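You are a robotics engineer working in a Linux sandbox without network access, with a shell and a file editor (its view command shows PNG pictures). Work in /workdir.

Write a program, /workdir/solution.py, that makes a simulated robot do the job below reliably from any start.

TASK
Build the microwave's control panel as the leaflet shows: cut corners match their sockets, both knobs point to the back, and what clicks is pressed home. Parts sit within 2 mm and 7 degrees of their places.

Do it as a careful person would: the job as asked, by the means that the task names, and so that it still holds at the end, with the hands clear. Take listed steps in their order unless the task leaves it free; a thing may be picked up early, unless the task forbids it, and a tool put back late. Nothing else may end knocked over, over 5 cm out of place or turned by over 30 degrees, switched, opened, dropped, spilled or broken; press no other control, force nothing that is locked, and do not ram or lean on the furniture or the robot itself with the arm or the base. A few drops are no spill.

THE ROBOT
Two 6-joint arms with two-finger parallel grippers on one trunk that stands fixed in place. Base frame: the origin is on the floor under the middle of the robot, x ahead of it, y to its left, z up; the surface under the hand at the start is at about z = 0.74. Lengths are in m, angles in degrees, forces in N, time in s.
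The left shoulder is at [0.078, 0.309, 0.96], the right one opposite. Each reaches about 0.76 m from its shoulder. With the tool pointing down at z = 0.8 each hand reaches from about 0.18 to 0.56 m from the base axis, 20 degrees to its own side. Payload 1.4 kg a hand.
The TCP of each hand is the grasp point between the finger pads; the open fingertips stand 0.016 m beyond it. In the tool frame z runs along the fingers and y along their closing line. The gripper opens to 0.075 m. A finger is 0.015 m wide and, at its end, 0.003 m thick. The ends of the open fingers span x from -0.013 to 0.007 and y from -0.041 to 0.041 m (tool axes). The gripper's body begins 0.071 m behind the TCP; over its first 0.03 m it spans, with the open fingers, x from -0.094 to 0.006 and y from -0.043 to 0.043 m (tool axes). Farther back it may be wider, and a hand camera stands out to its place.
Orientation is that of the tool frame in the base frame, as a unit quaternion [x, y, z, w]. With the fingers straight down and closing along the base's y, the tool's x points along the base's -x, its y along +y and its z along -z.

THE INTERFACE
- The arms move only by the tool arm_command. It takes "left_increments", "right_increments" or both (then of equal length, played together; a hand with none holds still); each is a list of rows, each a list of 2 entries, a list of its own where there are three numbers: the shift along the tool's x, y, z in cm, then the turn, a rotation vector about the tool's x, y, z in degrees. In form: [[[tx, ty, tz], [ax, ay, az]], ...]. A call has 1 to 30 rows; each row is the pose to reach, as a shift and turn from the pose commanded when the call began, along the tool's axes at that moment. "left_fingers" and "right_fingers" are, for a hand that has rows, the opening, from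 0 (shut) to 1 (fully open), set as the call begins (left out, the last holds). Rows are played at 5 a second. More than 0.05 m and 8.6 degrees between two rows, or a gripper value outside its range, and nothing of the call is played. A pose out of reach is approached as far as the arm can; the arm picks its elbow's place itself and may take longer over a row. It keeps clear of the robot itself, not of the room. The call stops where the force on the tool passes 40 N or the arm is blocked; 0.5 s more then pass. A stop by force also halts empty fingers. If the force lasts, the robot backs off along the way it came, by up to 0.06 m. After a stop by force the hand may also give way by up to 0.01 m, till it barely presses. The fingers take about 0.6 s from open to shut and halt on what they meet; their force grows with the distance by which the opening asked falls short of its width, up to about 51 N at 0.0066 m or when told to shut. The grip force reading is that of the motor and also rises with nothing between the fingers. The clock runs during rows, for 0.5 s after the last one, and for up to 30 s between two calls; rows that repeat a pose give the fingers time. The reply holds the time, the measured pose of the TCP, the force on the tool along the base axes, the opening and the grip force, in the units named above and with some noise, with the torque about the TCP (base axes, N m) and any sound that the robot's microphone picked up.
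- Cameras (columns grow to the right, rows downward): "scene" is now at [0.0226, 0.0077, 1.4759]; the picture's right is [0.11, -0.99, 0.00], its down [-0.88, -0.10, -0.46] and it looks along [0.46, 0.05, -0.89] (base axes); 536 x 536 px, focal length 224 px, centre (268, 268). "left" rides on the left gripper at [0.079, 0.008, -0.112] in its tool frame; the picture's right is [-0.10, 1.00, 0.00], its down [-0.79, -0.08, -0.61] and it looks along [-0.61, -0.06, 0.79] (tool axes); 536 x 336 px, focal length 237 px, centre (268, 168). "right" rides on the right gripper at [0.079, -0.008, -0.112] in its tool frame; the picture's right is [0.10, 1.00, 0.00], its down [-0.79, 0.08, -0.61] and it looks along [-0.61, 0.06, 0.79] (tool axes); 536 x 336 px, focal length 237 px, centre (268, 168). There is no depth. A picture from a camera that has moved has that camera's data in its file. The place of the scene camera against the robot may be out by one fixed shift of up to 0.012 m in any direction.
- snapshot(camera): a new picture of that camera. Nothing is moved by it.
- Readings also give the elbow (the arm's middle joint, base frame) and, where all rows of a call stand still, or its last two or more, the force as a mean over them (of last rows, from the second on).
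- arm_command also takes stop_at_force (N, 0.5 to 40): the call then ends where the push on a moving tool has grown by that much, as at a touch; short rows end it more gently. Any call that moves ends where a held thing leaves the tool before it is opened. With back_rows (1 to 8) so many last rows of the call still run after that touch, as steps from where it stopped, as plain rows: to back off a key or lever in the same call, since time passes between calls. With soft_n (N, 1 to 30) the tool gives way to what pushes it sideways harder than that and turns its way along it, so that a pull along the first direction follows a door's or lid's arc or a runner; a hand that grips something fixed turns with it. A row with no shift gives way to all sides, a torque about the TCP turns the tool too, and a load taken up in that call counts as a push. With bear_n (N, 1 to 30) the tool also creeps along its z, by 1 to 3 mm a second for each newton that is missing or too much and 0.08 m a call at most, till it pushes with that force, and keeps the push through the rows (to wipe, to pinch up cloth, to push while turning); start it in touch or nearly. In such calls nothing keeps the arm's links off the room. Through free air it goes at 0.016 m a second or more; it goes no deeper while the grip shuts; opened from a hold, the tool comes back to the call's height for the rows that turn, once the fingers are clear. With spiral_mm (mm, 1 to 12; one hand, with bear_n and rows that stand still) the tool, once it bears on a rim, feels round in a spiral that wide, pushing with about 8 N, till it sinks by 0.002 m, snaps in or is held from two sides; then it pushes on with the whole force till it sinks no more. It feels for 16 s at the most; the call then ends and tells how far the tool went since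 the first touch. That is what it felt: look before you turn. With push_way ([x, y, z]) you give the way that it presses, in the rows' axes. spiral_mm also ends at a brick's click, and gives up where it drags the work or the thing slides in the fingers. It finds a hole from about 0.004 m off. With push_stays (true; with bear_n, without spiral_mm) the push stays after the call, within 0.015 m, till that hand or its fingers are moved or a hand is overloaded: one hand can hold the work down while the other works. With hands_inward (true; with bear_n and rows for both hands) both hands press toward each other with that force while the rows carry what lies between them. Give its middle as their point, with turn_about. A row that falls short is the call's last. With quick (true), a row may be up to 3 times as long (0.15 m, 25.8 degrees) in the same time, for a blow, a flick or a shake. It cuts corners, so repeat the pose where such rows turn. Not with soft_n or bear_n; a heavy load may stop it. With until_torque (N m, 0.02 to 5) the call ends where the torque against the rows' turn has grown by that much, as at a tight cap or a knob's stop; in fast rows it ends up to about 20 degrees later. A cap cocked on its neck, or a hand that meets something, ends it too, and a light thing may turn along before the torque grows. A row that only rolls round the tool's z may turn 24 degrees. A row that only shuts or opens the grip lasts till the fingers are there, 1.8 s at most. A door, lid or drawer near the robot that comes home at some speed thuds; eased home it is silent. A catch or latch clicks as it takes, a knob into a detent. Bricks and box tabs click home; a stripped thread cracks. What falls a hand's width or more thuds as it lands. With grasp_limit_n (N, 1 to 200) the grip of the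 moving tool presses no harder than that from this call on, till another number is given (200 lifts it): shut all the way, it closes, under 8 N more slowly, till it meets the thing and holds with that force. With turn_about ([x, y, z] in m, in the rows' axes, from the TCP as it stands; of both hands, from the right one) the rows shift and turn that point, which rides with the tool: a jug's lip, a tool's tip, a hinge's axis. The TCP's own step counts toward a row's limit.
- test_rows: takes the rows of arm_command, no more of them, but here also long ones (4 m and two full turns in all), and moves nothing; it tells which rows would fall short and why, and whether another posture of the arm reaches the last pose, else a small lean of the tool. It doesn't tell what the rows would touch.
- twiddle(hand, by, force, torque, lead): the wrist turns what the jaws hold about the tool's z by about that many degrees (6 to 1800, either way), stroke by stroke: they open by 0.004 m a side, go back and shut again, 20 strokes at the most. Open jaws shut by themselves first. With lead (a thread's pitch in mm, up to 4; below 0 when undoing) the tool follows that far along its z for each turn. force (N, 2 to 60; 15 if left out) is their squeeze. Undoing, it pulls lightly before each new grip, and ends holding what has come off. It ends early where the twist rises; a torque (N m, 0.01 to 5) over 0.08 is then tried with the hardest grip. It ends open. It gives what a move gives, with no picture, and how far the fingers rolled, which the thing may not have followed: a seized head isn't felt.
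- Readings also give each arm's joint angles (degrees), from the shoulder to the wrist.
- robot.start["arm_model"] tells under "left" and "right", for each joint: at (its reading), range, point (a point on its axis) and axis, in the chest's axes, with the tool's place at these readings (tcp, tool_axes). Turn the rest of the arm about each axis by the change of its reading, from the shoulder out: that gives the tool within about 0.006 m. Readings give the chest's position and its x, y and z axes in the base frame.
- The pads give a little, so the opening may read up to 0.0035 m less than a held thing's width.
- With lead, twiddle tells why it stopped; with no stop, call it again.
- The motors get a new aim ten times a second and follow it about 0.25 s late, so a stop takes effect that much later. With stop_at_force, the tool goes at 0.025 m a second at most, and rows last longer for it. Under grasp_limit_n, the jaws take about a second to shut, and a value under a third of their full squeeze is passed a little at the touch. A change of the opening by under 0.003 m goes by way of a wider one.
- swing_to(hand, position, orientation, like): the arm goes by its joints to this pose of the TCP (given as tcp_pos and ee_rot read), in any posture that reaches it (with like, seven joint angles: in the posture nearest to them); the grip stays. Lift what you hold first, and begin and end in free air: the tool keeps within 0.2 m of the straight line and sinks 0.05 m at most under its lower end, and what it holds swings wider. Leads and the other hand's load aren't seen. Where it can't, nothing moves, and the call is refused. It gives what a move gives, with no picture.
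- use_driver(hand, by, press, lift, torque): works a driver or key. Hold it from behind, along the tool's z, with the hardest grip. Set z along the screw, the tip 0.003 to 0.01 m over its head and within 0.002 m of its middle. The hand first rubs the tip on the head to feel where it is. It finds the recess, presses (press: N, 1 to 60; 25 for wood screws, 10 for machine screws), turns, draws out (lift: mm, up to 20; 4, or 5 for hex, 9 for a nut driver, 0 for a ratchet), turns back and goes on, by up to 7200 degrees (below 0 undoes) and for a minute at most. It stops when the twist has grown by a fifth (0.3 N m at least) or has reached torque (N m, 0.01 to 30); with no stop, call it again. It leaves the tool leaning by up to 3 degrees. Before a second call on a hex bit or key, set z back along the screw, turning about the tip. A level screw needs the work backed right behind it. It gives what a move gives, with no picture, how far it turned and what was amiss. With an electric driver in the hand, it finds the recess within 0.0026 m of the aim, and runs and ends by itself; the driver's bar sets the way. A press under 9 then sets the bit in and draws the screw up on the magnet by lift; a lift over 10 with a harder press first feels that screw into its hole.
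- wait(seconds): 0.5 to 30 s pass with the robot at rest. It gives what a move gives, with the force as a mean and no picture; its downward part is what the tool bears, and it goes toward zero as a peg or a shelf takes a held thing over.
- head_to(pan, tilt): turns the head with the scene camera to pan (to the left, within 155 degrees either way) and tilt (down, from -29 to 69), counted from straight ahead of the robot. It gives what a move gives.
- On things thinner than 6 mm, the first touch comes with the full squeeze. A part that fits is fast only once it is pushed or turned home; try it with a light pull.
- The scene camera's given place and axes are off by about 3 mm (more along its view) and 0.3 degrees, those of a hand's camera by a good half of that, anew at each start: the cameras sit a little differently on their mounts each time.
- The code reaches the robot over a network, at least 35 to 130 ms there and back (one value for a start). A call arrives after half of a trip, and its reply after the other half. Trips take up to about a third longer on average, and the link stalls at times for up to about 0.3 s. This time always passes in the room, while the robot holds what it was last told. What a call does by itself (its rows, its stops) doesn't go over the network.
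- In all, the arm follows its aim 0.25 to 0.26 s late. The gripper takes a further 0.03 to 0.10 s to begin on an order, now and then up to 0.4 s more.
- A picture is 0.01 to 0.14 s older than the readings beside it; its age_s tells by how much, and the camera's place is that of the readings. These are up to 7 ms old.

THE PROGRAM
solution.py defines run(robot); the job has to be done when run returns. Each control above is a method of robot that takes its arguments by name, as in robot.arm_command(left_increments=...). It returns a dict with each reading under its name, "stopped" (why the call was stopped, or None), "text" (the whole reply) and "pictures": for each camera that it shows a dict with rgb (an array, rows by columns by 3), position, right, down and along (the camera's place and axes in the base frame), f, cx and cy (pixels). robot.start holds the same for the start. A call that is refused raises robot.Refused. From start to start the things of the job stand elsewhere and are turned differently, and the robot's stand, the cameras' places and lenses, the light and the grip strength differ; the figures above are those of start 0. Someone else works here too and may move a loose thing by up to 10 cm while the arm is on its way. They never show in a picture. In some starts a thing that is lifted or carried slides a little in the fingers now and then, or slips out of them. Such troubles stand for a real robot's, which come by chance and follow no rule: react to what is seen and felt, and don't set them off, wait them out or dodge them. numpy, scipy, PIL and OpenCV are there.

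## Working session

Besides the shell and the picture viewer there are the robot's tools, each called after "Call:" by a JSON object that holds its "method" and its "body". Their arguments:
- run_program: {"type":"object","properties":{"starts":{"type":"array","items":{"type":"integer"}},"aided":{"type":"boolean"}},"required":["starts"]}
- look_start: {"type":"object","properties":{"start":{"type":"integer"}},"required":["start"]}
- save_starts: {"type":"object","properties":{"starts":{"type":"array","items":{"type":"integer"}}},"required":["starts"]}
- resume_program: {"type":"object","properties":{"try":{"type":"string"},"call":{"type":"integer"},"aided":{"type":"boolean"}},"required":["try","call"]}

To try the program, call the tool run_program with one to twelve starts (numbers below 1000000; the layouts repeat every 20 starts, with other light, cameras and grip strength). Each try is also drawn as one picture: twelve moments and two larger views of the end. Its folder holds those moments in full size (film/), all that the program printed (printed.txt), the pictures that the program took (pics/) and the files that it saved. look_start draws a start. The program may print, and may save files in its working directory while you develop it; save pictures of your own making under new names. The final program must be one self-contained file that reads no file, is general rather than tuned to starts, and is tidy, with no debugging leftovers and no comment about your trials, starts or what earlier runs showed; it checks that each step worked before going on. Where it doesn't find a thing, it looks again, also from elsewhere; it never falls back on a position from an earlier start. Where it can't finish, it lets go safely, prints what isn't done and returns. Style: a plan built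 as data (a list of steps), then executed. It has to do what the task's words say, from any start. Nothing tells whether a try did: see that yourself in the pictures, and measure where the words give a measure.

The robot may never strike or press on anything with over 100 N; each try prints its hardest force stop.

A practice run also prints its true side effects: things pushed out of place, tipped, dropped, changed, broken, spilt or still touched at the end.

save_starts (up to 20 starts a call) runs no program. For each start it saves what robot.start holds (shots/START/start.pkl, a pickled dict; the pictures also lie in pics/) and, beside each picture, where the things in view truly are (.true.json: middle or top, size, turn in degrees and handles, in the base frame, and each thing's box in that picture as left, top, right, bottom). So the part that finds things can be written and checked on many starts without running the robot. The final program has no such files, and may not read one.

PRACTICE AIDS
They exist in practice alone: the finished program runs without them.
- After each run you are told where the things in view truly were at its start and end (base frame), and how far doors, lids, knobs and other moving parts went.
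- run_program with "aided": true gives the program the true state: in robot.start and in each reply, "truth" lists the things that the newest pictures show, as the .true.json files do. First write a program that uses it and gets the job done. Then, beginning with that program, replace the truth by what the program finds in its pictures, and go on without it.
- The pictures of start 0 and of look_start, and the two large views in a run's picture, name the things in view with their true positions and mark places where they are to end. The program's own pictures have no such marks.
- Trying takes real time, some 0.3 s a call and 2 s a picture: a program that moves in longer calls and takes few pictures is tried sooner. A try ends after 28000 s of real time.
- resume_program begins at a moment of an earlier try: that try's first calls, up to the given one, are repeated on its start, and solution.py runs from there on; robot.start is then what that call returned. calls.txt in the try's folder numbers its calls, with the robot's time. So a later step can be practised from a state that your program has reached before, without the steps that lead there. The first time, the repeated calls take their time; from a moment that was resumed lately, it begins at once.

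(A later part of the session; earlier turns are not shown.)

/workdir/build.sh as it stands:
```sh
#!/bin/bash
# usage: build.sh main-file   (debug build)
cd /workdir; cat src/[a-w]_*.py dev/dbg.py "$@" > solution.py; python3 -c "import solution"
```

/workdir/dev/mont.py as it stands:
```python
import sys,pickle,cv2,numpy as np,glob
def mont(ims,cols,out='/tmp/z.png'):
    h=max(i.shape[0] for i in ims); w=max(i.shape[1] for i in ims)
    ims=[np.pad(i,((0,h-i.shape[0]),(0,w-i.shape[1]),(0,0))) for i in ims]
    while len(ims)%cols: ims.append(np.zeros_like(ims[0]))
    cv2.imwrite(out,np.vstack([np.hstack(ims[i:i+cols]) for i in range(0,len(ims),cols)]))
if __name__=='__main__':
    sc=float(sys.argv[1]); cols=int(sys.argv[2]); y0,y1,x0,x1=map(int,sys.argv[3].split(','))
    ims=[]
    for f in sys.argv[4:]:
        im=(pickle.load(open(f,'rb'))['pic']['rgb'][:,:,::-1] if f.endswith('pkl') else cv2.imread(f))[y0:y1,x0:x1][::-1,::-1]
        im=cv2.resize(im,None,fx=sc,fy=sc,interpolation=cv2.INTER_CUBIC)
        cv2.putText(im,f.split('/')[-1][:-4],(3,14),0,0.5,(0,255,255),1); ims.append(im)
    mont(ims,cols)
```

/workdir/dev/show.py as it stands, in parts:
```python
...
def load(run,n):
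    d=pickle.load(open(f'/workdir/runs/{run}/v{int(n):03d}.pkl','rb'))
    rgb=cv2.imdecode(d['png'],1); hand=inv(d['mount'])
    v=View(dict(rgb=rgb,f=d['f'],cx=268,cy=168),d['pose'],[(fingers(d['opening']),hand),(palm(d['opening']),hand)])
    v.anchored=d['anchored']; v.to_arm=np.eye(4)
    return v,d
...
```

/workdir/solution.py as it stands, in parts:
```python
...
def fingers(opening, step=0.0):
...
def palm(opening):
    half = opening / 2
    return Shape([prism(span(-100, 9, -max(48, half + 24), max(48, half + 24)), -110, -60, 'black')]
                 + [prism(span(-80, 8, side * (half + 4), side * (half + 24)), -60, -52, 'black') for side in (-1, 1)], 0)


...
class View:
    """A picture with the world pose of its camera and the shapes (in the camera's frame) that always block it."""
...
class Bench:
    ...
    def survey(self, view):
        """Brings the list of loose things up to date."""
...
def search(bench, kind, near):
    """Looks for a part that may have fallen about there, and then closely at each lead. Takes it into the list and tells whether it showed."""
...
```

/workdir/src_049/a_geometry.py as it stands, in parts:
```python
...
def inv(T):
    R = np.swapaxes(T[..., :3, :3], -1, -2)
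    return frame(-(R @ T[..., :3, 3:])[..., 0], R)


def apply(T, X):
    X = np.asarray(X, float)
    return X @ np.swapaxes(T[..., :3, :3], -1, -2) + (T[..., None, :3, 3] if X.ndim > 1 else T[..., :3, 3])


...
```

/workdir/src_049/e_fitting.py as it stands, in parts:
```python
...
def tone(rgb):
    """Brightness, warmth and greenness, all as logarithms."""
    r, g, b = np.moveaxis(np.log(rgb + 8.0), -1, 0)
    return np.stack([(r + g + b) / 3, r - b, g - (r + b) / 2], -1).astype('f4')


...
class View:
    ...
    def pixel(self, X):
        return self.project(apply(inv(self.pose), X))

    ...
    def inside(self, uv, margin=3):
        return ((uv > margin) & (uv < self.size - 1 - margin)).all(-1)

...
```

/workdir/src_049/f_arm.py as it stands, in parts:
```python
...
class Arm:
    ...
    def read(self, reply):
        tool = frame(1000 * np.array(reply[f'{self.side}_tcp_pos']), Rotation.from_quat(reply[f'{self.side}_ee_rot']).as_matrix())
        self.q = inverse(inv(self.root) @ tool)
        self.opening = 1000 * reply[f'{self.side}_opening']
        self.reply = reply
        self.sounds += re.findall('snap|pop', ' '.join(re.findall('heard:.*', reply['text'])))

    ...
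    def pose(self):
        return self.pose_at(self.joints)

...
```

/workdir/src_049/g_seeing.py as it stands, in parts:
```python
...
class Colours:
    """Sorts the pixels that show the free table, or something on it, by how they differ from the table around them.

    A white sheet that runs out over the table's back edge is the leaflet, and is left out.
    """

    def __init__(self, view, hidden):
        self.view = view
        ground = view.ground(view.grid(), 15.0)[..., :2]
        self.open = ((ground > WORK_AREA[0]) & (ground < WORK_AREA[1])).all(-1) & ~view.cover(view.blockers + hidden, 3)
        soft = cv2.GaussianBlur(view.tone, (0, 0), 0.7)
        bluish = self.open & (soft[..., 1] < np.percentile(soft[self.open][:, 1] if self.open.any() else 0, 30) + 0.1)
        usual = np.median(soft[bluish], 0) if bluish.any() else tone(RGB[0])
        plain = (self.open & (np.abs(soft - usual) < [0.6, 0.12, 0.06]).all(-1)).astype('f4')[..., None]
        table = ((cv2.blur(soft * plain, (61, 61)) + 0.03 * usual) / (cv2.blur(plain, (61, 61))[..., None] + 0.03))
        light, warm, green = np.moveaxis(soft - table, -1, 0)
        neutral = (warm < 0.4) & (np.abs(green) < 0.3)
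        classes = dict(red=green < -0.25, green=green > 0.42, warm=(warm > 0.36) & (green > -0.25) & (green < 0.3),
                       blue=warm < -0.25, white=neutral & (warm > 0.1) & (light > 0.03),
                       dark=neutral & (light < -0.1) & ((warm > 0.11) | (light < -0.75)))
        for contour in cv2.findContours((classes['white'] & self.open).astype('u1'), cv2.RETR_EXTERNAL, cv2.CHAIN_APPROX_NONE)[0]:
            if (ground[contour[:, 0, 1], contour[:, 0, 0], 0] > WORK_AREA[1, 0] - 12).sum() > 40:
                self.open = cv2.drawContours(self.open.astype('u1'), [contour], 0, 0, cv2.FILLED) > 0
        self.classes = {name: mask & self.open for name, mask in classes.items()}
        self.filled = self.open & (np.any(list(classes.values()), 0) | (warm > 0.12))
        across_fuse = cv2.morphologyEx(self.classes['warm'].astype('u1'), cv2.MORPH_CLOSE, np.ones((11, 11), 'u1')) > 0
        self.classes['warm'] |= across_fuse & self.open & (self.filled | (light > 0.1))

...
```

```bash
cd /workdir && cat > /tmp/w.py <<'E'
import sys,glob
sys.path[:0]=['/workdir','/workdir/dev']
from show import *
run='049_start168'
for n in range(0,288):
    try: v,d=load(run,n)
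    except Exception as e: continue
    P=np.array([[442,-357,10.]])
    uv=v.pixel(P)
    if v.inside(uv,5).all() and (apply(inv(v.pose),P)[0,2]>0): print(n,uv.round(),np.linalg.norm(P-v.pose[:3,3]).round(), end=' | ')
E
python3 /tmp/w.py; grep -n "def look_around" -A32 src/*.py | cut -d- -f3-; ls runs/049_start168 | tail -5
```

```text
3 [[ 77. 253.]] 572.0 | 7 [[243. 241.]] 576.0 | 20 [[303. 275.]] 630.0 | 22 [[237. 238.]] 695.0 | 29 [[430.  54.]] 433.0 | 30 [[358. 160.]] 324.0 | 31 [[265. 218.]] 312.0 | 33 [[288.  18.]] 328.0 | 35 [[109. 192.]] 431.0 | 37 [[25. 21.]] 361.0 | 40 [[230.  87.]] 418.0 | 41 [[329. 276.]] 779.0 | 42 [[335. 288.]] 776.0 | 43 [[336. 292.]] 775.0 | 44 [[336. 293.]] 775.0 | 45 [[335. 284.]] 778.0 | 46 [[329. 286.]] 724.0 | 56 [[257. 266.]] 589.0 | 57 [[257. 264.]] 590.0 | 68 [[ 23. 181.]] 479.0 | 69 [[ 23. 180.]] 481.0 | 76 [[258. 219.]] 656.0 | 77 [[259. 244.]] 652.0 | 78 [[528. 171.]] 595.0 | 83 [[256. 226.]] 695.0 | 84 [[256. 238.]] 694.0 | 96 [[255. 269.]] 555.0 | 97 [[254. 284.]] 550.0 | 98 [[254. 276.]] 549.0 | 99 [[254. 260.]] 557.0 | 113 [[258. 250.]] 617.0 | 114 [[257. 271.]] 612.0 | 115 [[258. 254.]] 614.0 | 116 [[258. 241.]] 620.0 | 129 [[247. 205.]] 490.0 | 130 [[249. 241.]] 482.0 | 131 [[247. 241.]] 482.0 | 178 [[ 17. 121.]] 478.0 | 180 [[197. 149.]] 604.0 | 182 [[159. 155.]] 570.0 | 183 [[178. 247.]] 545.0 | 185 [[156. 252.]] 595.0 | 187 [[213. 199.]] 462.0 | 190 [[201. 203.]] 511.0 | 198 [[ 59. 116.]] 310.0 | 199 [[ 56. 146.]] 303.0 | 200 [[ 55. 159.]] 298.0 | 201 [[ 55. 159.]] 298.0 | 202 [[ 60. 136.]] 304.0 | 213 [[ 20. 210.]] 644.0 | 215 [[216. 252.]] 703.0 | 219 [[267. 311.]] 697.0 | 221 [[299. 243.]] 699.0 | 228 [[458.  71.]] 465.0 | 229 [[341. 184.]] 351.0 | 230 [[244. 211.]] 317.0 | 232 [[310.  24.]] 332.0 | 234 [[141. 192.]]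 428.0 | 235 [[189. 310.]] 381.0 | 236 [[ 34. 125.]] 422.0 | 239 [[195.  55.]] 415.0 | 240 [[ 67. 181.]] 576.0 | 242 [[238. 231.]] 642.0 | 243 [[ 27. 177.]] 516.0 | 245 [[227. 231.]] 563.0 | 246 [[ 80. 187.]] 464.0 | 248 [[253. 225.]] 503.0 | 249 [[ 76. 190.]] 484.0 | 251 [[252. 227.]] 524.0 | 252 [[127. 183.]] 502.0 | 254 [[266. 212.]] 544.0 | 257 [[194. 239.]] 735.0 | 260 [[184. 152.]] 639.0 | 261 [[225. 216.]] 584.0 | 262 [[ 61. 164.]] 513.0 | 263 [[362. 205.]] 578.0 | 266 [[128. 208.]] 762.0 | 267 [[ 80. 219.]] 715.0 | 269 [[266. 246.]] 770.0 | 272 [[15. 30.]] 352.0 | 273 [[116. 102.]] 381.0 | 275 [[208. 171.]] 427.0 | 278 [[ 23. 208.]] 911.0 | 281 [[ 82. 246.]] 908.0 | 285 [[308. 139.]] 366.0 | 286 [[240. 150.]] 378.0 | 287 [[368.  88.]] 320.0 | src/j_handling.py:77:def look_around(bench, stray=0.0, wanted=lambda: False):
    """Surveys the whole table, or until something that is wanted shows; stray varies the views by some degrees."""
    for arm in bench.arms:
        make_way(bench, arm)
        for joints in SURVEY_VIEWS:
            joints = (joints + bench.rng.uniform(-stray, stray, 6) * [1, 0, 0, 0.3, 0.5, 2]) * arm.outward ** np.array([1, 0, 0, 0, 1, 1])
            with suppress(Trouble):
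                travel(arm, arm.pose_at(joints), terrain_of(bench), FULL_OPENING, headroom=70)
                bench.survey(bench.look(arm))
            if wanted():
                return


def views_of(bench, spot, distance, swings):
    """Yields views of a spot from that distance, swung round it by these angles, with the arm that gets there best."""
    arm = min(bench.arms, key=lambda arm: apart(arm.root, spot) + 0.5 * apart(arm.pose, spot))
    make_way(bench, arm)
    toward = np.degrees(np.arctan2(*(spot - arm.root)[1::-1, 3]))
    terrain = terrain_of(bench)
    for swing in swings:
        poses = (viewpoint(arm, spot[:3, 3], toward + swing, pitch, distance, pitch + 18) for pitch in (15, 25, 35, 0, 45, -15))
        pose = next((pose for pose in poses if arm.leeway(pose) > 5 and terrain.clearance(pose, hand_points(FULL_OPENING)) > 15
                     and reachable(arm, pose, 0)), None)
        if pose is not None:
            travel(arm, pose, terrain, FULL_OPENING, headroom=40)
            yield bench.look(arm, learn=False)


# ---------------------------------------------------------------- taking up and setting down

SLIDES = np.vstack([lattice([0], [0, 4, 8], [-18, -8, 8, 18]), lattice([0], [-3, 0, 3, 6, 9, 12], [0]), lattice([-2.5, 2.5], [0], [0])])


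v283.pkl
v284.pkl
v285.pkl
v286.pkl
v287.pkl
```

```bash
cd /workdir && python3 dev/show.py 049_start168 1.4 all 30 31 229 230 && cp /tmp/z.png /tmp/z1.png
```

```text
(no output)
```

View /tmp/z1.png

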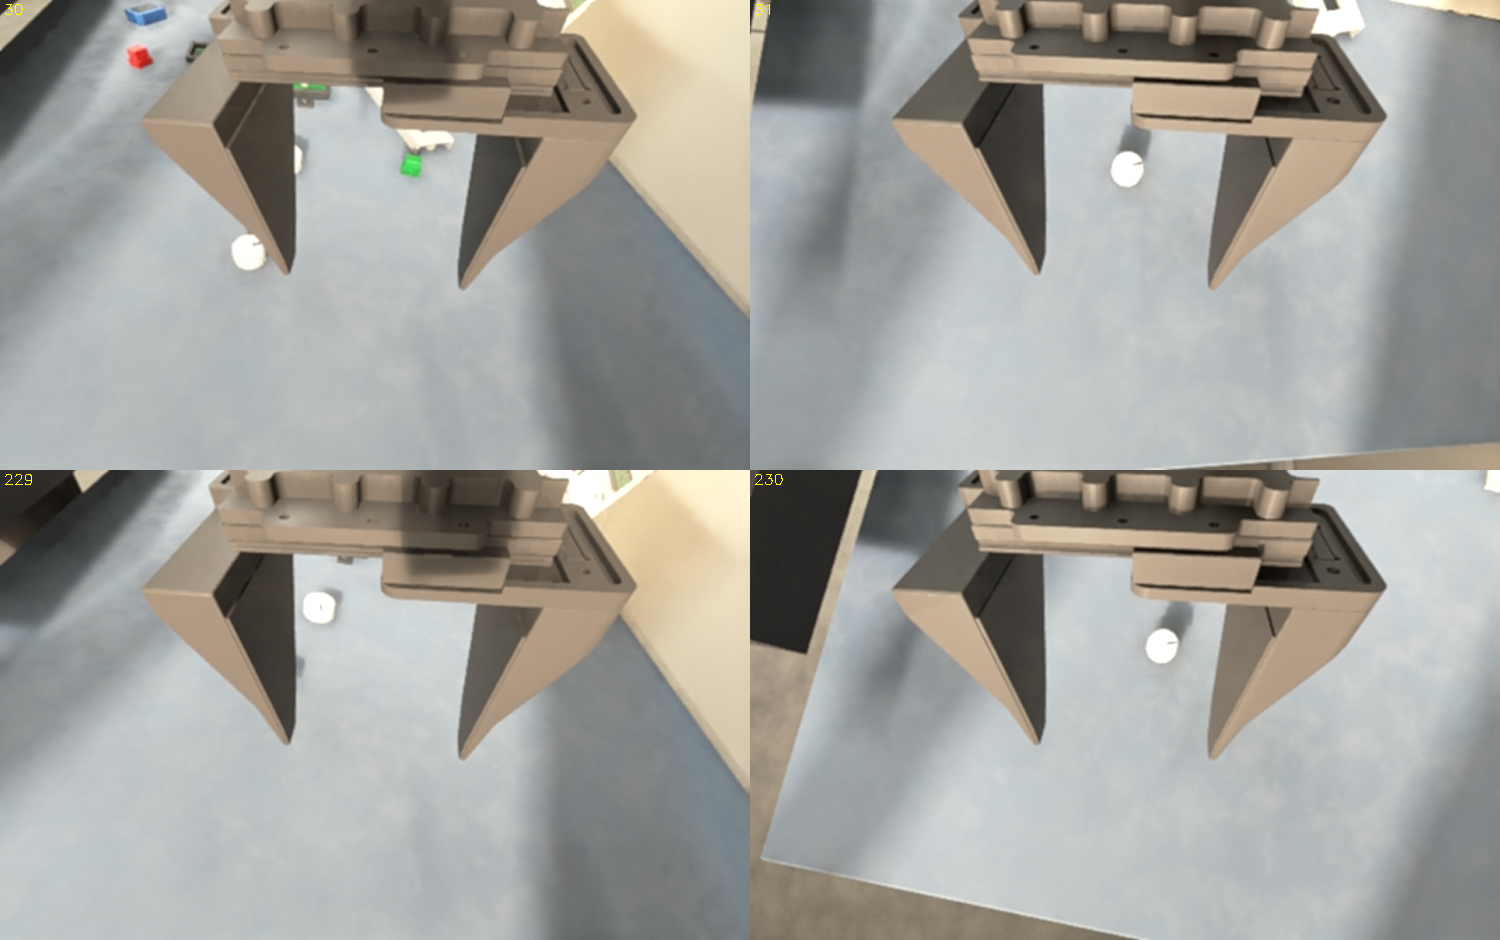

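```bash
cd /workdir && grep -n "def tone" -A8 src/*.py | cut -d- -f3-; cat > /tmp/w.py <<'E'
import sys,glob
sys.path[:0]=['/workdir','/workdir/dev']
from show import *
run='049_start168'
for n,(u,w) in ((31,(267,215)),(230,(241,210)),(229,(308,237)),(30,(358,156))):
    v,d=load(run,n)
    print(n,v.rgb[w+3,u+3],v.rgb[w-25,u-5],v.tone[w+3,u+3]-v.tone[w-25,u-5])
    c=Colours(v,[])
    print({k:int(m[w-15:w+15,u-15:u+15].sum()) for k,m in c.classes.items()}, c.filled[w-15:w+15,u-15:u+15].sum())
E
python3 /tmp/w.py; cat src/k_fallen.py
```

```text
src/e_fitting.py:9:def tone(rgb):
    """Brightness, warmth and greenness, all as logarithms."""
    r, g, b = np.moveaxis(np.log(rgb + 8.0), -1, 0)
    return np.stack([(r + g + b) / 3, r - b, g - (r + b) / 2], -1).astype('f4')


def knowledge(*sigmas):
    return np.diag(np.array(sigmas, float) ** -2)

31 [255. 255. 255.] [185. 191. 192.] [ 0.29  0.04 -0.01]
{'red': 0, 'green': 0, 'warm': 0, 'blue': 0, 'white': 0, 'dark': 0} 0
230 [255. 255. 254.] [185. 189. 188.] [ 0.3   0.02 -0.01]
{'red': 0, 'green': 0, 'warm': 0, 'blue': 0, 'white': 0, 'dark': 0} 0
229 [254. 255. 255.] [207. 212. 210.] [ 0.19  0.01 -0.01]
{'red': 0, 'green': 0, 'warm': 0, 'blue': 0, 'white': 0, 'dark': 0} 0
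30 [255. 255. 252.] [175. 181. 182.] [ 0.34  0.05 -0.01]
{'red': 0, 'green': 0, 'warm': 0, 'blue': 0, 'white': 13, 'dark': 0} 14
# ---------------------------------------------------------------- finding and righting a part that has fallen

# How far the tone of each paint may stray in a picture; a vivid paint strays more.
TONE_SIGMAS = [0.45, 0.14, 0.12] + np.outer(np.maximum(0, np.hypot(*tone(RGB).T[1:]) - 0.4), [0, 0.25, 0.13])
QUARTER_TURNS = Rotation.create_group('O').as_matrix()
WIDE_PITCHES = (-33, -27, *PITCHES, 57)
# Which end face shows a pattern: the relay's top (1) is printed, and keycaps and knobs are hollow underneath (-1).
PATTERNED = {RELAY: 1} | dict.fromkeys(KEYS + KNOBS, -1)


class Traces:
    """What a view shows beyond the known things: for each paint and pixel, how much better that paint explains it than they do."""

    def __init__(self, bench, view, kind):
        self.view, self.kind = view, kind
        scene = [(shape, bench.board) for shape in (BOLT_TABS, BOARD, CLIPS)] + placed(thing for thing in bench.things if thing.fitted)
        solids = [(apply(T, np.vstack([low, high])), PAINTS.index(paint)) for shape, T in scene for low, high, paint in shape.solids]
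        expected = np.zeros(view.rgb.shape[:2], 'i2')
        for corners, paint in sorted(solids, key=lambda solid: solid[0][:, 2].max()):
            cv2.fillConvexPoly(expected, cv2.convexHull(np.round(view.pixel(corners) * 8).astype('i4')), paint, shift=3)
        present = np.array([cv2.dilate((expected == paint).astype('u1'), np.ones((3, 3), 'u1')) > 0 for paint in range(len(PAINTS))])
        for thing in bench.loose():
            for shape in [thing.kind.shape] + [WINDOWS] * (thing.kind is FASCIA) if thing.kind is not kind and thing.score > 0.5 else ():
                present[np.unique(shape.paints)] |= view.cover([(shape, inv(view.pose) @ thing.pose)], 3)
        seen = Colours(view, []).open & view.inside(view.grid(), 0)
        likeness = self.likeness(np.where(seen, expected, -1))
        self.gains = np.log(likeness / (likeness * present).max(0)).clip(-1, 1.5).astype('f4') * seen
        self.image = np.dstack([view.tone, self.gains[np.unique(kind.shape.paints)].max(0)])

    def likeness(self, expected):
        """How like each paint each pixel is. A pale paint may lie in shade and a dark one shine; what is brighter than most of the fascia is not the fascia."""
        tones, fascia = self.view.tone, PAINTS.index('fascia')
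        cast = np.median((tones - tone(RGB)[expected])[expected >= 0], 0) if expected.max() >= 0 else 0
        misses = (tones - cast - tone(RGB)[:, None, None]) / TONE_SIGMAS[:, None, None]
        pale, dark = (RGB.min(1) > 150)[:, None, None], (RGB.max(1) < 60)[:, None, None]
        misses[..., 0] *= np.where(np.where(misses[..., 0] < 0, pale, dark), 0.65, 1)
        if (expected == fascia).sum() > 500:
            brighter = (tones[..., 0] - np.percentile(tones[expected == fascia, 0], 75)) / 0.09
            misses[fascia, ..., 0] = np.where(brighter > 0, brighter, np.minimum(misses[fascia, ..., 0], 0))
        return 0.03 + np.exp(-0.5 * (misses ** 2).sum(-1))

    def patch(self, spots):
        """How much there is of the part's paints about these points."""
        blur = 0.25 * self.kind.size.min() * self.view.focus / 240
        return sample(cv2.GaussianBlur(self.image[..., 3], (0, 0), blur), self.view.pixel(spots))

    def outline(self, poses, width):
        """For each pose, how well the part's outline, taken that wide, parts its own paints from the rest of the picture."""
        shape, view = self.kind.shape, self.view
        points, a, b = (values[::len(shape.points) // 200 + 1] for values in (shape.points, shape.face_a, shape.face_b))
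        T = inv(view.pose) @ poses
        eye = inv(T)[:, :3, 3]
        rim = (eye @ a.T > (points * a).sum(1)) != (eye @ b.T > (points * b).sum(1))
        soft = cv2.GaussianBlur(self.image, (0, 0), 0.6 * width)
        inner, outer = (sample(soft, view.project(apply(T, points + side * width * unit(a + b)))) for side in (-1, 1))
        edge = np.tanh(np.linalg.norm(inner[..., :3] - outer[..., :3], axis=2) / 0.3)
        return ((inner[..., 3] - np.maximum(outer[..., 3], 0) + 0.7 * edge) * rim).sum(1) / (rim.sum(1) + 1)

    def filling(self, pose):
        """The gain over all the pixels that the part would fill, as a share of its usual area."""
        shape, view, T = self.kind.shape, self.view, inv(self.view.pose) @ pose
        v, u = np.nonzero(view.cover([(shape, T)]))
        faces = shape.cast(T, view.rays(np.c_[u, v]))[1] if len(u) else np.zeros(0, int)
        area = self.kind.size @ np.roll(self.kind.size, 1) / 2 * (view.focus / T[2, 3]) ** 2
        return (self.gains[shape.paints[faces], v, u] * (faces >= 0)).sum() / area

    def pattern(self, pose):
        """Up to 1 where the patterned end shows its pattern; down to -1 where it shows none, or where the plain end shows one."""
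        kind = self.kind
        sight = unit(apply(inv(pose), self.view.pose[:3, 3]))[2]
        face = lattice(*np.outer(kind.size[:2], np.linspace(-0.27, 0.27, 12)), [kind.size[2] * (sight > 0)])
        light = sample(self.view.tone, self.view.pixel(apply(pose, face))[None])[..., 0]
        contrast = np.tanh((np.ptp(np.percentile(light, (15, 85))) - 0.11) / 0.05)
        expected = np.clip(2 * sight, -1, 1) ** 3 * PATTERNED.get(kind, 0)
        return expected * (contrast if expected > 0 else max(contrast, 0))


def about_middle(kind, poses, motions):
    return poses @ kind.middle @ motions @ inv(kind.middle)


def climb(bench, traces, poses, widths):
    """Improves each of these poses by random steps that get finer. Returns them, the best first."""
    kind = traces[0].kind
    turning = np.degrees(2.6 / np.hypot(kind.size[[1, 0, 0]], kind.size[[2, 2, 1]]))
    for width in widths:
        steps = bench.rng.normal(size=(len(poses), 30, 6)) * np.r_[1, 1, 1, turning] * width * np.linspace(0, 1, 30)[:, None]
        trials = about_middle(kind, poses[:, None], nudge(steps))
        scores = sum(trace.outline(trials.reshape(-1, 4, 4), width) for trace in traces).reshape(len(poses), -1)
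        poses = trials[np.arange(len(poses)), scores.argmax(1)]
    return poses[np.argsort(-scores.max(1))]


def leads(bench, traces, near, reach):
    """Rough poses at which a fallen part may rest within that reach, the best first."""
    kind, rng, count = traces[0].kind, bench.rng, 8000
    terrain = terrain_of(bench, margin=0.3)
    spots = lattice(*2 * [np.arange(-reach, reach + 1, 3)], [0]) + near[:3, 3] * [1, 1, 0]
    spots[:, 2] = terrain.under(spots) + kind.size.min() / 2
    shown = np.mean([trace.patch(spots[None])[0] for trace in traces], 0)
    chance = np.exp(5 * shown - apart(frame(spots), near) / 50)
    spots = rng.choice(spots, count, p=chance / chance.sum()) + rng.normal(size=(count, 3)) * 2
    sides = np.where(rng.random((count, 1, 1)) < 0.5, np.eye(3), rng.choice(QUARTER_TURNS, count))
    axes = rot(rng.normal(size=(count, 3)) * rng.uniform(0, 20, (count, 1))) @ turn(2, rng.uniform(0, 360, count)) @ sides
    if kind is FASCIA:
        axes = near[:3, :3] @ rot(rng.normal(size=(count, 3)) * [12, 3, 6])
        spots = near[:3, 3] + rng.normal(size=(count, 3)) * reach / 7
    poses = frame(spots, axes) @ inv(kind.middle)
    points = kind.shape.points[::len(kind.shape.points) // 80 + 1]
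    poses = raised(poses, -terrain.clearance(poses, points) - rng.uniform(0, 5, count))
    scores = sum(np.concatenate([trace.outline(some, 2.5) for some in np.array_split(poses, 8)]) for trace in traces)
    poses = poses[np.argsort(-scores)[:1000]]
    crowd = np.tril(apart(poses[:, None] @ kind.middle, poses @ kind.middle) < 20).sum(1)
    return climb(bench, traces, poses[crowd <= (12 if reach > 50 else 40)][:50], (3, 2.5, 2, 2, 1.5, 1.5, 1.2, 1.2))


def wobble(kind, pose):
    """The turn that would bring a part to rest on its nearest face."""
    normals = ConvexHull(kind.shape.corners).equations[:, :3]
    axis = np.cross(normals[(normals @ pose[2, :3]).argmin()], -pose[2, :3])
    return unit(axis) * np.degrees(np.arcsin(min(1, np.linalg.norm(axis))))


def locate(bench, views, kind, near):
    """The likeliest reading of a fallen part at that spot, whichever way up it lies. On level ground it must rest on a face."""
    traces, terrain = [Traces(bench, view, kind) for view in views], terrain_of(bench, margin=1.0)

    def on_the_level(pose):
        return np.ptp(terrain.under(apply(pose, kind.shape.points))) < 1

    def rested(pose):
        return about_middle(kind, pose, frame(R=rot(wobble(kind, pose))))

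    def reading(pose):
        thing = Thing(kind, pose, distance=200, askew=True, fell=True)
        for _ in range(2):
            pose, support = seen_in(bench, views, thing, rested(pose) if on_the_level(pose) else pose, spread(1.5, 1.5, 1.5, 5, 5, 5))
        filling, pattern = np.mean([(trace.filling(pose), trace.pattern(pose)) for trace in traces], 0)
        lean = np.linalg.norm(wobble(kind, pose)) * on_the_level(pose)
        thing.pose, thing.score = pose, support + 0.35 * np.tanh(1.3 * filling) + 0.1 * pattern + 0.04 * pose[2, 2] - 0.01 * lean
        thing.feat = (support, filling, pattern, pose[2, 2], lean)  #D
        return thing

    poses, turns, found = leads(bench, traces, near, 15), frame(R=QUARTER_TURNS), []
    turned = climb(bench, traces, about_middle(kind, poses[0], turns), (2, 2, 1.5, 1.5, 1.2, 1.2))
    poses = [*poses[:8], *turned[:12], *about_middle(kind, rested(poses[0]), turns)]
    for _ in range(4):
        found = sorted(found + [reading(pose) for pose in poses], key=lambda thing: -thing.score)
        poses = [about_middle(kind, thing.pose, nudge(bench.rng.normal(size=6) * [2, 2, 2, 6, 6, 6])) for thing in found[:8] * 2]
    DBG['found'] = found  #D
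    return found[0]


def search(bench, kind, near):
    """Looks for a part that may have fallen about there, and then closely at each lead. Takes it into the list and tells whether it showed."""
    traces = [Traces(bench, view, kind) for view in views_of(bench, frame([-30, 0, 0]) @ level(near, 15), 290, (0, 50, -50))]
    fillings = [(np.mean([trace.filling(pose) for trace in traces]), pose) for pose in leads(bench, traces, near, 160)] if traces else []
    spots, found = [pose @ kind.middle for filling, pose in sorted(fillings, key=lambda entry: -entry[0]) if filling > 0.05], []
    for _ in range(3):
        if spots and not any(thing.score > 0.98 for thing in found):
            views = list(views_of(bench, spots[0], 200, (0, 50, -50)))
            found += [locate(bench, views, kind, spots[0])] if views else []
            if views: note('NOTE search', kind.name, spots[0][:3, 3], len(views), (found[-1].pose @ kind.middle)[:3, 3], tilt_of(found[-1].pose), yaw_of(found[-1].pose), found[-1].score, truth_at(found[-1].pose, 30))  #D
            spots = [spot for spot in spots if apart(spot, spots[0]) > 20]
    found = [thing for thing in found if thing.score > 0.8]
    if found:
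        take_in(bench, max(found, key=lambda thing: thing.score))
    return bool(found)


def take_in(bench, thing):
    """Enters a part that was found by a search, in place of whatever was believed to stand there."""
    if thing.kind is FUSE:
        thing.pose = about_middle(FUSE, thing.pose, frame(R=turn(1, np.degrees(np.arctan2(*thing.pose[2, [0, 2]])))))
    if tilt_of(thing.pose) < 8 and thing.pose[2, 3] < 4:
        thing.pose, thing.askew = level(thing.pose), False
    thing.score = 0.8
    bench.things = [other for other in bench.things if other.fitted or other.kind is BLOCK or not clash(other, thing)
                    or other.kind is not thing.kind and other.score > 0.6] + [thing]


def releases(tool):
    """Ways to let go of a part that is held any way round, the best first: cost, the hand's pitch and the quarter turns left to go.

    The wrist turns it as near upright as it can, and it drops the rest of the way.
    """
    ways = []
    for quarters in range(-2, 3):
        needed = np.degrees(np.arctan2(-tool[2, 0], -tool[2, 2])) - 90 * quarters
        ways += [(3.5 * abs(quarters) + abs(needed - pitch) / 15 + ((pitch - 19) / 42) ** 2, pitch, quarters)
                 for pitch in {*WIDE_PITCHES, np.clip(needed, WIDE_PITCHES[0], WIDE_PITCHES[-1])} if abs(needed - pitch) < 33]
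    return sorted(ways)


def fallen_picks(bench, thing, terrain):
    """Ways to take up a part that leans or lies on its side, about a closing line that is nearly level."""
    kind, found = thing.kind, []
    for grip, skew in product(kind.grips, (0, -16, 16, -32, 32)):
        closing = turn(2, skew) @ thing.pose[:3, :3] @ turn(2, grip.heading)[:, 1]
        if abs(closing[2]) > 0.65:
            continue
        ahead = unit(np.cross(closing, UP))
        waist = frame(apply(thing.pose, [grip.x, 0, (grip.tip + kind.top) / 2]), np.c_[ahead, closing, np.cross(ahead, closing)])
        for depth, arm, room in product((6, 4, 2, 0), bench.arms, (18, 11, 6)):
            tools = waist @ np.array([grasp(Grip(0, 0, grip.width, -depth), pitch) for pitch in WIDE_PITCHES])
            opening = min(grip.width + room + 0.3 * abs(skew), FULL_OPENING)
            costs = strain(arm, tools, opening, terrain) + np.where(apply(tools, PAD)[..., 2].min(1) > 0, 0, np.inf)
            costs += ((6 - depth) / 5.5) ** 2 + 6 / room + 3 * abs(closing[2]) + abs(skew / 9) ** 1.3
            for tool, cost in zip(inv(thing.pose) @ tools[np.isfinite(costs)], costs[np.isfinite(costs)]):
                hold = Hold(arm, tool, replace(grip, seats=False))
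                found.append((cost + releases(tool)[0][0] + sum(map(hold.likeness, thing.tried)), hold, opening))
    return sorted(found, key=lambda entry: entry[0])


def leaning_rests(ground, hold, origin):
    """Where to let go of a part that is held any way round: on its foot, or else on a side from which it can be righted next."""
    kind, choices = ground.kind, []
    spots = (ground.free_spots()[:, None] @ frame(yaw=np.arange(0, 360, kind.period))).reshape(-1, 4, 4)
    for price, pitch, quarters in releases(hold.tool)[:6]:
        lean = frame(R=pointing(0, pitch) @ hold.tool[:3, :3].T) @ inv(kind.middle)
        lean = raised(lean, -apply(lean, kind.shape.corners)[:, 2].min())
        righting = Hold(hold.arm, grasp(Grip(0, 0, 0, 4), -20 if quarters > 0 else 48), hold.grip)
        onward = price + (ground.staging(righting, spots) if quarters else 0)
        choices += [(cost, spot @ lean, False) for cost, spot, _ in ground.rests(replace(hold, tool=lean @ hold.tool), origin, spots, onward)]
    return sorted(choices, key=lambda entry: entry[0])


def set_down(bench, hold):
    """Puts a held part on a free spot of the table, or else straight down. One that has fallen is looked at afresh from there."""
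    arm, thing = hold.arm, hold.arm.held
    ground, here = Ground(bench, thing.kind, others_than(bench, thing)), arm.pose @ arm.in_hand
    below = raised(here, -ground.sockets.clearance(here, thing.kind.shape.points))
    spot = first_reachable(hold, leaning_rests(ground, hold, here) + [(np.inf, below, False)])[0]
    note('NOTE set down', tilt_of(thing.pose), tilt_of(spot))  #D
    put(bench, hold, spot)
    if thing.fell or tilt_of(spot) > 5 or spot is below:
        bench.forget(thing, spot @ thing.kind.middle)
```

```bash
cd /workdir && ls runs/049_start168 | grep -v -E "^v[0-9]+|^ck" ; ls dev; ls shots | head -30; sed -n 1,60p dev/x_full.py
```

```text
calls.txt
film
film.png
log.txt
moves.pk
pics
printed.txt
solution.py
am.py
arm0.py
ba.pkl
ba.py
base.py
bias.py
bias2.py
bmodel.py
body.py
body2.py
ckhold.py
cover.py
crop.py
dbg.py
dsm.py
e1.py
ed.py
far.py
far2.py
farlag.py
fart.py
fart2.py
fb18.pkl
fb7.pkl
fb9.pkl
fing.pkl
fing.py
g0.py
g1.py
gain.py
greedy.py
kin.py
knobyaw.py
lag.py
lay.py
leadt.py
leadt2.py
lg.sh
loc.py
loceval.py
locset.pk
locset.py
locview.py
loczoom.py
mont.py
moves.py
mv.py
pics.py
plansim.py
pmodel.py
ptr.py
ptr2.py
ptr3.py
ptr4.py
ptr5.py
ptr6.py
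ptr7.py
ramp.py
rect.py
show.py
sizes.py
slide.py
slide2.py
slide3.py
sm.py
surv.py
tilt.py
vis.py
ways.py
why.py
wide.py
wt.py
x_body.py
x_drop.py
x_far.py
x_full.py
x_job.py
x_one.py
x_pop.py
x_seat.py
x_servo.py
x_stretch.py
x_survey.py
x_under.py
0
1
10
11
12
13
14
15
16
17
18
19
2
3
4
5
6
7
8
9


final_run = run
def shown(*a, real=print):
    note('PRINT', *a)
    if not a[0].startswith(('Taking', 'While')): real(a[0][:90])
def run(robot):
    globals()["print"] = shown
    try:
        final_run(robot)
    except Exception as e:
        import traceback
        note('CRASH', traceback.format_exc())
        print('CRASH ' + repr(e)[:100])
```

```bash
cd /workdir && cat dev/surv.py | head -60; grep -n "def trace_view" -A14 dev/dbg.py; python3 -c "
import json,glob
for f in glob.glob('shots/8/pics/*.true.json')[:1]: print(open(f).read()[:900])"
```

```text
import sys,re
sys.path[:0]=['/workdir','/workdir/dev']
from show import *
import solution
solution.note=lambda *a:None
NAME={'power selector':'selector','clockwork timer':'timer','line fuse':'fuse','display bezel':'bezel'}
def one(run):
    log=open(f'/workdir/runs/{run}/log.txt').read(); last=int(re.search(r'v(\d+) CHECKPOINT',log).group(1))
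    b=object.__new__(Bench); b.arms=[]; b.things=[]; b.missed={}; T={}
    for n in range(last-23,last+1):
        v,d=load(run,n); b.board=d['board']; b.survey(v)
        for t in d['truth']:
            if t['name']!='leaflet': T[(t['name'],tuple(np.round(t['centre'][:2],2)))]=t
    off=d['board'][:2,3]-np.round((d['board'][:2,3]-[5,30])/50)*50-[5,30]; out=[]; used=set(); sc=[]
    for t in T.values():
        name=NAME.get(t['name'],t['name']); c=np.array(t['centre'][:2])*1000+off
        m=[x for x in b.things if x.kind.name==name and np.linalg.norm(x.pose[:2,3]-c)<26]
        if m:
            used.add(m[0]); sc.append(m[0].score); dy=wrap(yaw_of(m[0].pose)-t['yaw'],m[0].kind.period)
            if abs(dy)>12 and name!='buzzer': out.append(f'{name} yaw {dy:.0f}')
            if m[0].score<0.55: out.append(f'{name} low {m[0].score:.2f} d{m[0].distance:.0f}')
        else: out.append(f'MISSING {name} {c.round()}')
    out+=[f'EXTRA {x.kind.name} {x.pose[:2,3].round()} {x.score:.2f}' for x in b.things if x not in used]
    return run,len(T),round(float(np.median(sc)),2),out
if __name__=='__main__':
    from multiprocessing import Pool
    cv2.setNumThreads(1)
    with Pool(2) as p:
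        for r in p.imap(one,sys.argv[1:]): print(*r)
23:def trace_view(bench, arm, view):
24-    DBG['views'] += 1
25-    ok, png = cv2.imencode('.png', view.rgb.astype('u1'))
26-    pickle.dump(dict(png=png, f=view.focus, pose=view.pose, side=arm.side, mount=arm.mount, opening=arm.opening, board=bench.board, truth=DBG['last'], anchored=view.anchored,
27-                     held=None if arm.held is None else (arm.held.kind.name, arm.in_hand), things=[(t.kind.name, bench.place_of(t), t.fitted) for t in bench.things]), open(f"v{DBG['views']:03d}.pkl", 'wb'))
28-def report(bench):
29-    for t in bench.things: note('THING', t.kind.name, t.pose[:3, 3], yaw_of(t.pose), t.score, t.distance)
30-    pickle.dump(list(DBG['truth'].values()), open('truth.pk', 'wb'))
31-    print(len(bench.things), 'things; missing', [k.name for k in KINDS if sum(t.kind is k for t in bench.things) < 1 + (k is SWITCH)], 'cpu', round(time.process_time()), 'real', round(time.time() - DBG['t0']))
32-def state_of(bench):
33-    arms = [{k: v for k, v in a.__dict__.items() if k not in ('robot', 'reply', 'held', 'sounds')} for a in bench.arms]
34-    return dict(arms=arms, board=bench.board, board_sigmas=bench.board_sigmas, covariance=bench.covariance, things=[(t.kind.name, t.pose, t.score, t.distance, t.fitted) for t in bench.things],
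35-                held=[None if a.held is None else bench.things.index(a.held) for a in bench.arms], calls=DBG['calls'], views=DBG['views'], extra=getattr(bench, 'extra', None))
36-def checkpoint(bench):
37-    pickle.dump(state_of(bench), open(f"ck{DBG['calls']:04d}.pk", 'wb')); note('CHECKPOINT')
{"time_s": 0.0, "things": [{"name": "power selector", "centre": [0.707, 0.332, 0.758], "size": [0.03, 0.034, 0.035], "yaw": -17.0, "tilt": 0, "foot_top_z": [0.74, 0.775]}, {"name": "clockwork timer", "centre": [0.609, 0.339, 0.758], "size": [0.042, 0.042, 0.035], "yaw": 127.0, "tilt": 0, "foot_top_z": [0.74, 0.775]}, {"name": "stop keycap", "centre": [0.284, -0.025, 0.751], "size": [0.017, 0.025, 0.022], "yaw": 147.0, "tilt": 0, "foot_top_z": [0.74, 0.762], "box": [279, 309, 288, 318]}, {"name": "start keycap", "centre": [0.629, -0.237, 0.751], "size": [0.017, 0.025, 0.022], "yaw": -106.0, "tilt": 0, "foot_top_z": [0.74, 0.762], "box": [336, 235, 342, 242]}, {"name": "door plunger", "centre": [0.359, -0.164, 0.756], "size": [0.024, 0.034, 0.031], "yaw": -154.0, "tilt": 0, "foot_top_z": [0.74, 0.771], "box": [317, 291, 330, 302]}, {"name": "display module", "centre": [0.264, 0.116, 0.749]
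```

```bash
cd /workdir && cat > dev/surv2.py <<'E'
"""surv2.py gain r g b RUN...: replays the first survey with a changed exposure"""
import sys,re,json,glob
sys.path[:0]=['/workdir','/workdir/dev']
from show import *
import solution
solution.note=lambda *a:None
NAME={'power selector':'selector','clockwork timer':'timer','line fuse':'fuse','display bezel':'bezel'}
G=float(sys.argv[1])*np.array(list(map(float,sys.argv[2:5])))
def load2(run,n):
    d=pickle.load(open(f'/workdir/runs/{run}/v{int(n):03d}.pkl','rb'))
    rgb=(cv2.imdecode(d['png'],1)*G).clip(0,255).round().astype('u1'); hand=inv(d['mount'])
    v=View(dict(rgb=rgb,f=d['f'],cx=268,cy=168),d['pose'],[(fingers(d['opening']),hand),(palm(d['opening']),hand)])
    v.anchored=d['anchored']; v.to_arm=np.eye(4)
    return v,d
def one(run):
    log=open(f'/workdir/runs/{run}/log.txt').read(); last=int(re.search(r'v(\d+) CHECKPOINT',log).group(1))
    s=int(run.split('start')[1])%20
    T={}
    for f in glob.glob(f'shots/{s}/pics/*.true.json'):
        for t in json.load(open(f))['things']:
            if NAME.get(t['name'],t['name']) in K: T[(t['name'],tuple(np.round(t['centre'][:2],2)))]=t
    b=object.__new__(Bench); b.arms=[]; b.things=[]; b.missed={}
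    for n in range(last-23,last+1):
        v,d=load2(run,n); b.board=d['board']; b.survey(v)
    out=[]; used=set(); sc=[]
    for t in T.values():
        name=NAME.get(t['name'],t['name']); c=np.array(t['centre'][:2])*1000
        m=[x for x in b.things if x.kind.name==name and np.linalg.norm(x.pose[:2,3]-c)<30]
        if m:
            used.add(m[0]); sc.append(m[0].score)
        else: out.append(f'MISS {name} {c.round().astype(int)}')
    out+=[f'X {x.kind.name} {x.pose[:2,3].round().astype(int)} {x.score:.2f}' for x in b.things if x not in used]
    return run,len(T),round(float(np.median(sc)),2),out
if __name__=='__main__':
    from multiprocessing import Pool
    cv2.setNumThreads(1)
    with Pool(2) as p:
        for r in p.imap(one,sys.argv[5:]): print(*r,flush=True)
E
time python3 dev/surv2.py 1 1 1 1 $(cd runs; ls -d 048_* 049_*) > /tmp/base.txt; cut -c1-260 /tmp/base.txt
```

```text
048_start155 14 0.8 ['MISS timer [573 189]', 'X grooved block [570 185] 0.79', 'X selector [724 321] 0.83', 'X microswitch [ 612 -195] 0.62']
048_start156 16 0.83 []
048_start157 16 0.8 ['X buzzer [ 591 -453] 0.47']
048_start158 14 0.83 ['X timer [574 339] 0.84', 'X microswitch [672   9] 0.74']
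048_start160 15 0.8 ['X microswitch [ 490 -242] 0.73']
048_start161 16 0.77 ['X fuse [ 468 -372] 0.54']
048_start163 16 0.82 ['X fuse [807  47] 0.54']
048_start165 16 0.8 []
048_start167 16 0.82 ['MISS timer [547 222]', 'MISS display module [563 406]', 'MISS relay [620 369]', 'MISS buzzer [631 247]', 'MISS fuse [552 292]', 'MISS fascia [635 -14]', 'MISS grooved block [552 292]', 'X display module [597 393] 0.83', 'X fascia [652 -4
048_start169 16 0.82 ['X fuse [707 230] 0.61']
048_start173 16 0.78 []
048_start199 16 0.78 ['X fuse [ 802 -339] 0.45']
049_start162 16 0.81 []
049_start164 16 0.8 []
049_start166 16 0.84 ['MISS timer [676 346]', 'X timer [674 378] 0.85']
049_start168 16 0.77 ['MISS small knob [ 442 -357]', 'MISS large knob [ 475 -228]', 'X microswitch [401 179] 0.77']
049_start170 16 0.8 ['MISS selector [472 392]', 'MISS timer [603 246]', 'MISS stop keycap [ 704 -157]', 'MISS start keycap [ 429 -456]', 'MISS display module [636 136]', 'MISS fascia [630 -78]', 'MISS small knob [ 512 -280]', 'X selector [500 378] 0.82', 'X di
049_start171 16 0.77 []
049_start172 16 0.77 ['X buzzer [599 417] 0.79']
049_start174 15 0.8 ['X grooved block [800 273] 0.43', 'X fuse [502 -93] 0.45', 'X microswitch [ 608 -141] 0.69']
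049_start175 14 0.8 ['MISS timer [573 189]', 'X grooved block [571 221] 0.50', 'X fuse [567 222] 0.50', 'X grooved block [571 184] 0.73', 'X selector [726 323] 0.79', 'X stop keycap [ 442 -339] 0.86', 'X microswitch [ 613 -197] 0.75']
049_start177 16 0.84 ['X microswitch [ 804 -117] 0.52', 'X fuse [715  16] 0.44', 'X buzzer [ 591 -457] 0.51']
049_start178 14 0.82 ['X timer [574 340] 0.82', 'X microswitch [672   9] 0.72']
049_start219 16 0.78 ['MISS small knob [ 394 -477]']
real	2m23.517s
user	4m34.918s
sys	0m2.411s
```

```bash
cd /workdir && sed -i 's/-c)<30\]/-c)<55]/' dev/surv2.py && python3 - <<'E'
import sys; sys.path.insert(0,'/workdir/dev'); from ed import *
sub('g_seeing.py',"""        plain = (self.open & (np.abs(soft - usual) < [0.6, 0.12, 0.06]).all(-1)).astype('f4')[..., None]
""","""        glaring = view.rgb[..., 0] > 247
        plain = (self.open & ~glaring & (np.abs(soft - usual) < [0.6, 0.12, 0.06]).all(-1)).astype('f4')[..., None]
""")
sub('g_seeing.py',"white=neutral & (warm > 0.1) & (light > 0.03),","white=neutral & ((warm > 0.1) & (light > 0.03) | glaring & (light > 0.08)),")
sub('g_seeing.py',"""    A white sheet that runs out over the table's back edge is the leaflet, and is left out.""","""    Overexposure takes the warmth out of white parts. A white sheet that runs out over the table's back edge is the leaflet, and is left out.""")
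E
R="049_start168 049_start219 049_start171 049_start172 048_start161 048_start173 048_start199 049_start162"
echo OLD; python3 dev/surv2.py 1.15 1 1 1 $R | cut -c1-250; ./build.sh dev/x_full.py; echo NEW; python3 dev/surv2.py 1.15 1 1 1 $R | cut -c1-250;  python3 dev/surv2.py 1 1 1 1 $(cd runs; ls -d 048_* 049_*) | cut -c1-200
```

```text
OLD
049_start168 16 0.79 ['MISS fascia [631 -41]', 'MISS small knob [ 442 -357]', 'MISS large knob [ 475 -228]', 'X microswitch [401 179] 0.77']
049_start219 16 0.78 ['MISS fascia [645 -62]', 'MISS small knob [ 394 -477]', 'X microswitch [ 654 -125] 0.44', 'X fuse [629  18] 0.46', 'X fuse [ 398 -481] 0.44', 'X fuse [794   4] 0.47', 'X fuse [ 785 -124] 0.57', 'X microswitch [ 656 -183] 0.43', 
049_start171 16 0.79 []
049_start172 16 0.79 ['X buzzer [599 417] 0.80']
048_start161 16 0.78 ['X fuse [ 468 -372] 0.55']
048_start173 16 0.78 []
048_start199 16 0.79 ['X fuse [ 802 -339] 0.45']
049_start162 16 0.8 []
NEW
049_start168 16 0.77 ['X microswitch [401 179] 0.78']
049_start219 16 0.79 []
049_start171 16 0.79 []
049_start172 16 0.79 ['X buzzer [599 417] 0.80']
048_start161 16 0.78 ['X fuse [ 468 -372] 0.55']
048_start173 16 0.78 []
048_start199 16 0.79 ['X fuse [ 802 -339] 0.45']
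049_start162 16 0.8 []
048_start155 14 0.8 ['MISS timer [573 189]', 'X grooved block [570 185] 0.79', 'X selector [724 321] 0.83', 'X microswitch [ 612 -195] 0.62']
048_start156 16 0.83 []
048_start157 16 0.8 ['X buzzer [ 591 -453] 0.47']
048_start158 14 0.83 ['X timer [574 339] 0.84', 'X microswitch [672   9] 0.74']
048_start160 15 0.8 ['X microswitch [ 490 -242] 0.73']
048_start161 16 0.77 ['X fuse [ 468 -372] 0.54']
048_start163 16 0.82 []
048_start165 16 0.8 []
048_start167 16 0.81 []
048_start169 16 0.82 ['X fuse [707 230] 0.61']
048_start173 16 0.78 []
048_start199 16 0.78 ['X fuse [ 802 -339] 0.45']
049_start162 16 0.81 []
049_start164 16 0.8 []
049_start166 16 0.85 []
049_start168 16 0.78 ['X microswitch [401 179] 0.77']
049_start170 16 0.81 []
049_start171 16 0.77 []
049_start172 16 0.77 ['X buzzer [599 417] 0.79']
049_start174 15 0.8 ['X grooved block [800 273] 0.43', 'X fuse [502 -93] 0.45', 'X microswitch [ 608 -141] 0.69']
049_start175 14 0.8 ['MISS timer [573 189]', 'X grooved block [571 221] 0.50', 'X fuse [567 222] 0.50', 'X grooved block [571 184] 0.73', 'X selector [726 323] 0.79', 'X stop keycap [ 442 -339] 0.86',
049_start177 16 0.83 ['X buzzer [ 591 -457] 0.51']
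049_start178 14 0.82 ['X timer [574 340] 0.82', 'X microswitch [672   9] 0.72']
049_start219 16 0.79 []
```

```bash
cd /workdir && R="049_start168 049_start219 049_start171 049_start164 048_start165 048_start173 048_start156 049_start162"
for g in "1.3 1 1 1" "0.7 1 1 1" "1.1 1.08 1 0.92" "1.1 0.92 1 1.08"; do echo "== $g"; python3 dev/surv2.py $g $R | grep -v '\[\]$' | cut -c1-250; done
```

```text
== 1.3 1 1 1
049_start168 16 0.77 ['MISS stop keycap [284 -25]', 'X relay [290 -22] 0.79', 'X fuse [749 370] 0.43', 'X microswitch [401 180] 0.79']
== 0.7 1 1 1
049_start168 16 0.75 ['MISS small knob [ 442 -357]', 'MISS large knob [ 475 -228]', 'X microswitch [401 179] 0.73']
049_start219 16 0.79 ['MISS small knob [ 394 -477]', 'X fuse [ 395 -479] 0.42']
== 1.1 1.08 1 0.92
049_start168 16 0.78 ['X microswitch [401 179] 0.78']
== 1.1 0.92 1 1.08
049_start168 16 0.78 ['X microswitch [401 179] 0.78']
048_start173 16 0.78 ['X microswitch [ 567 -250] 0.42']
```

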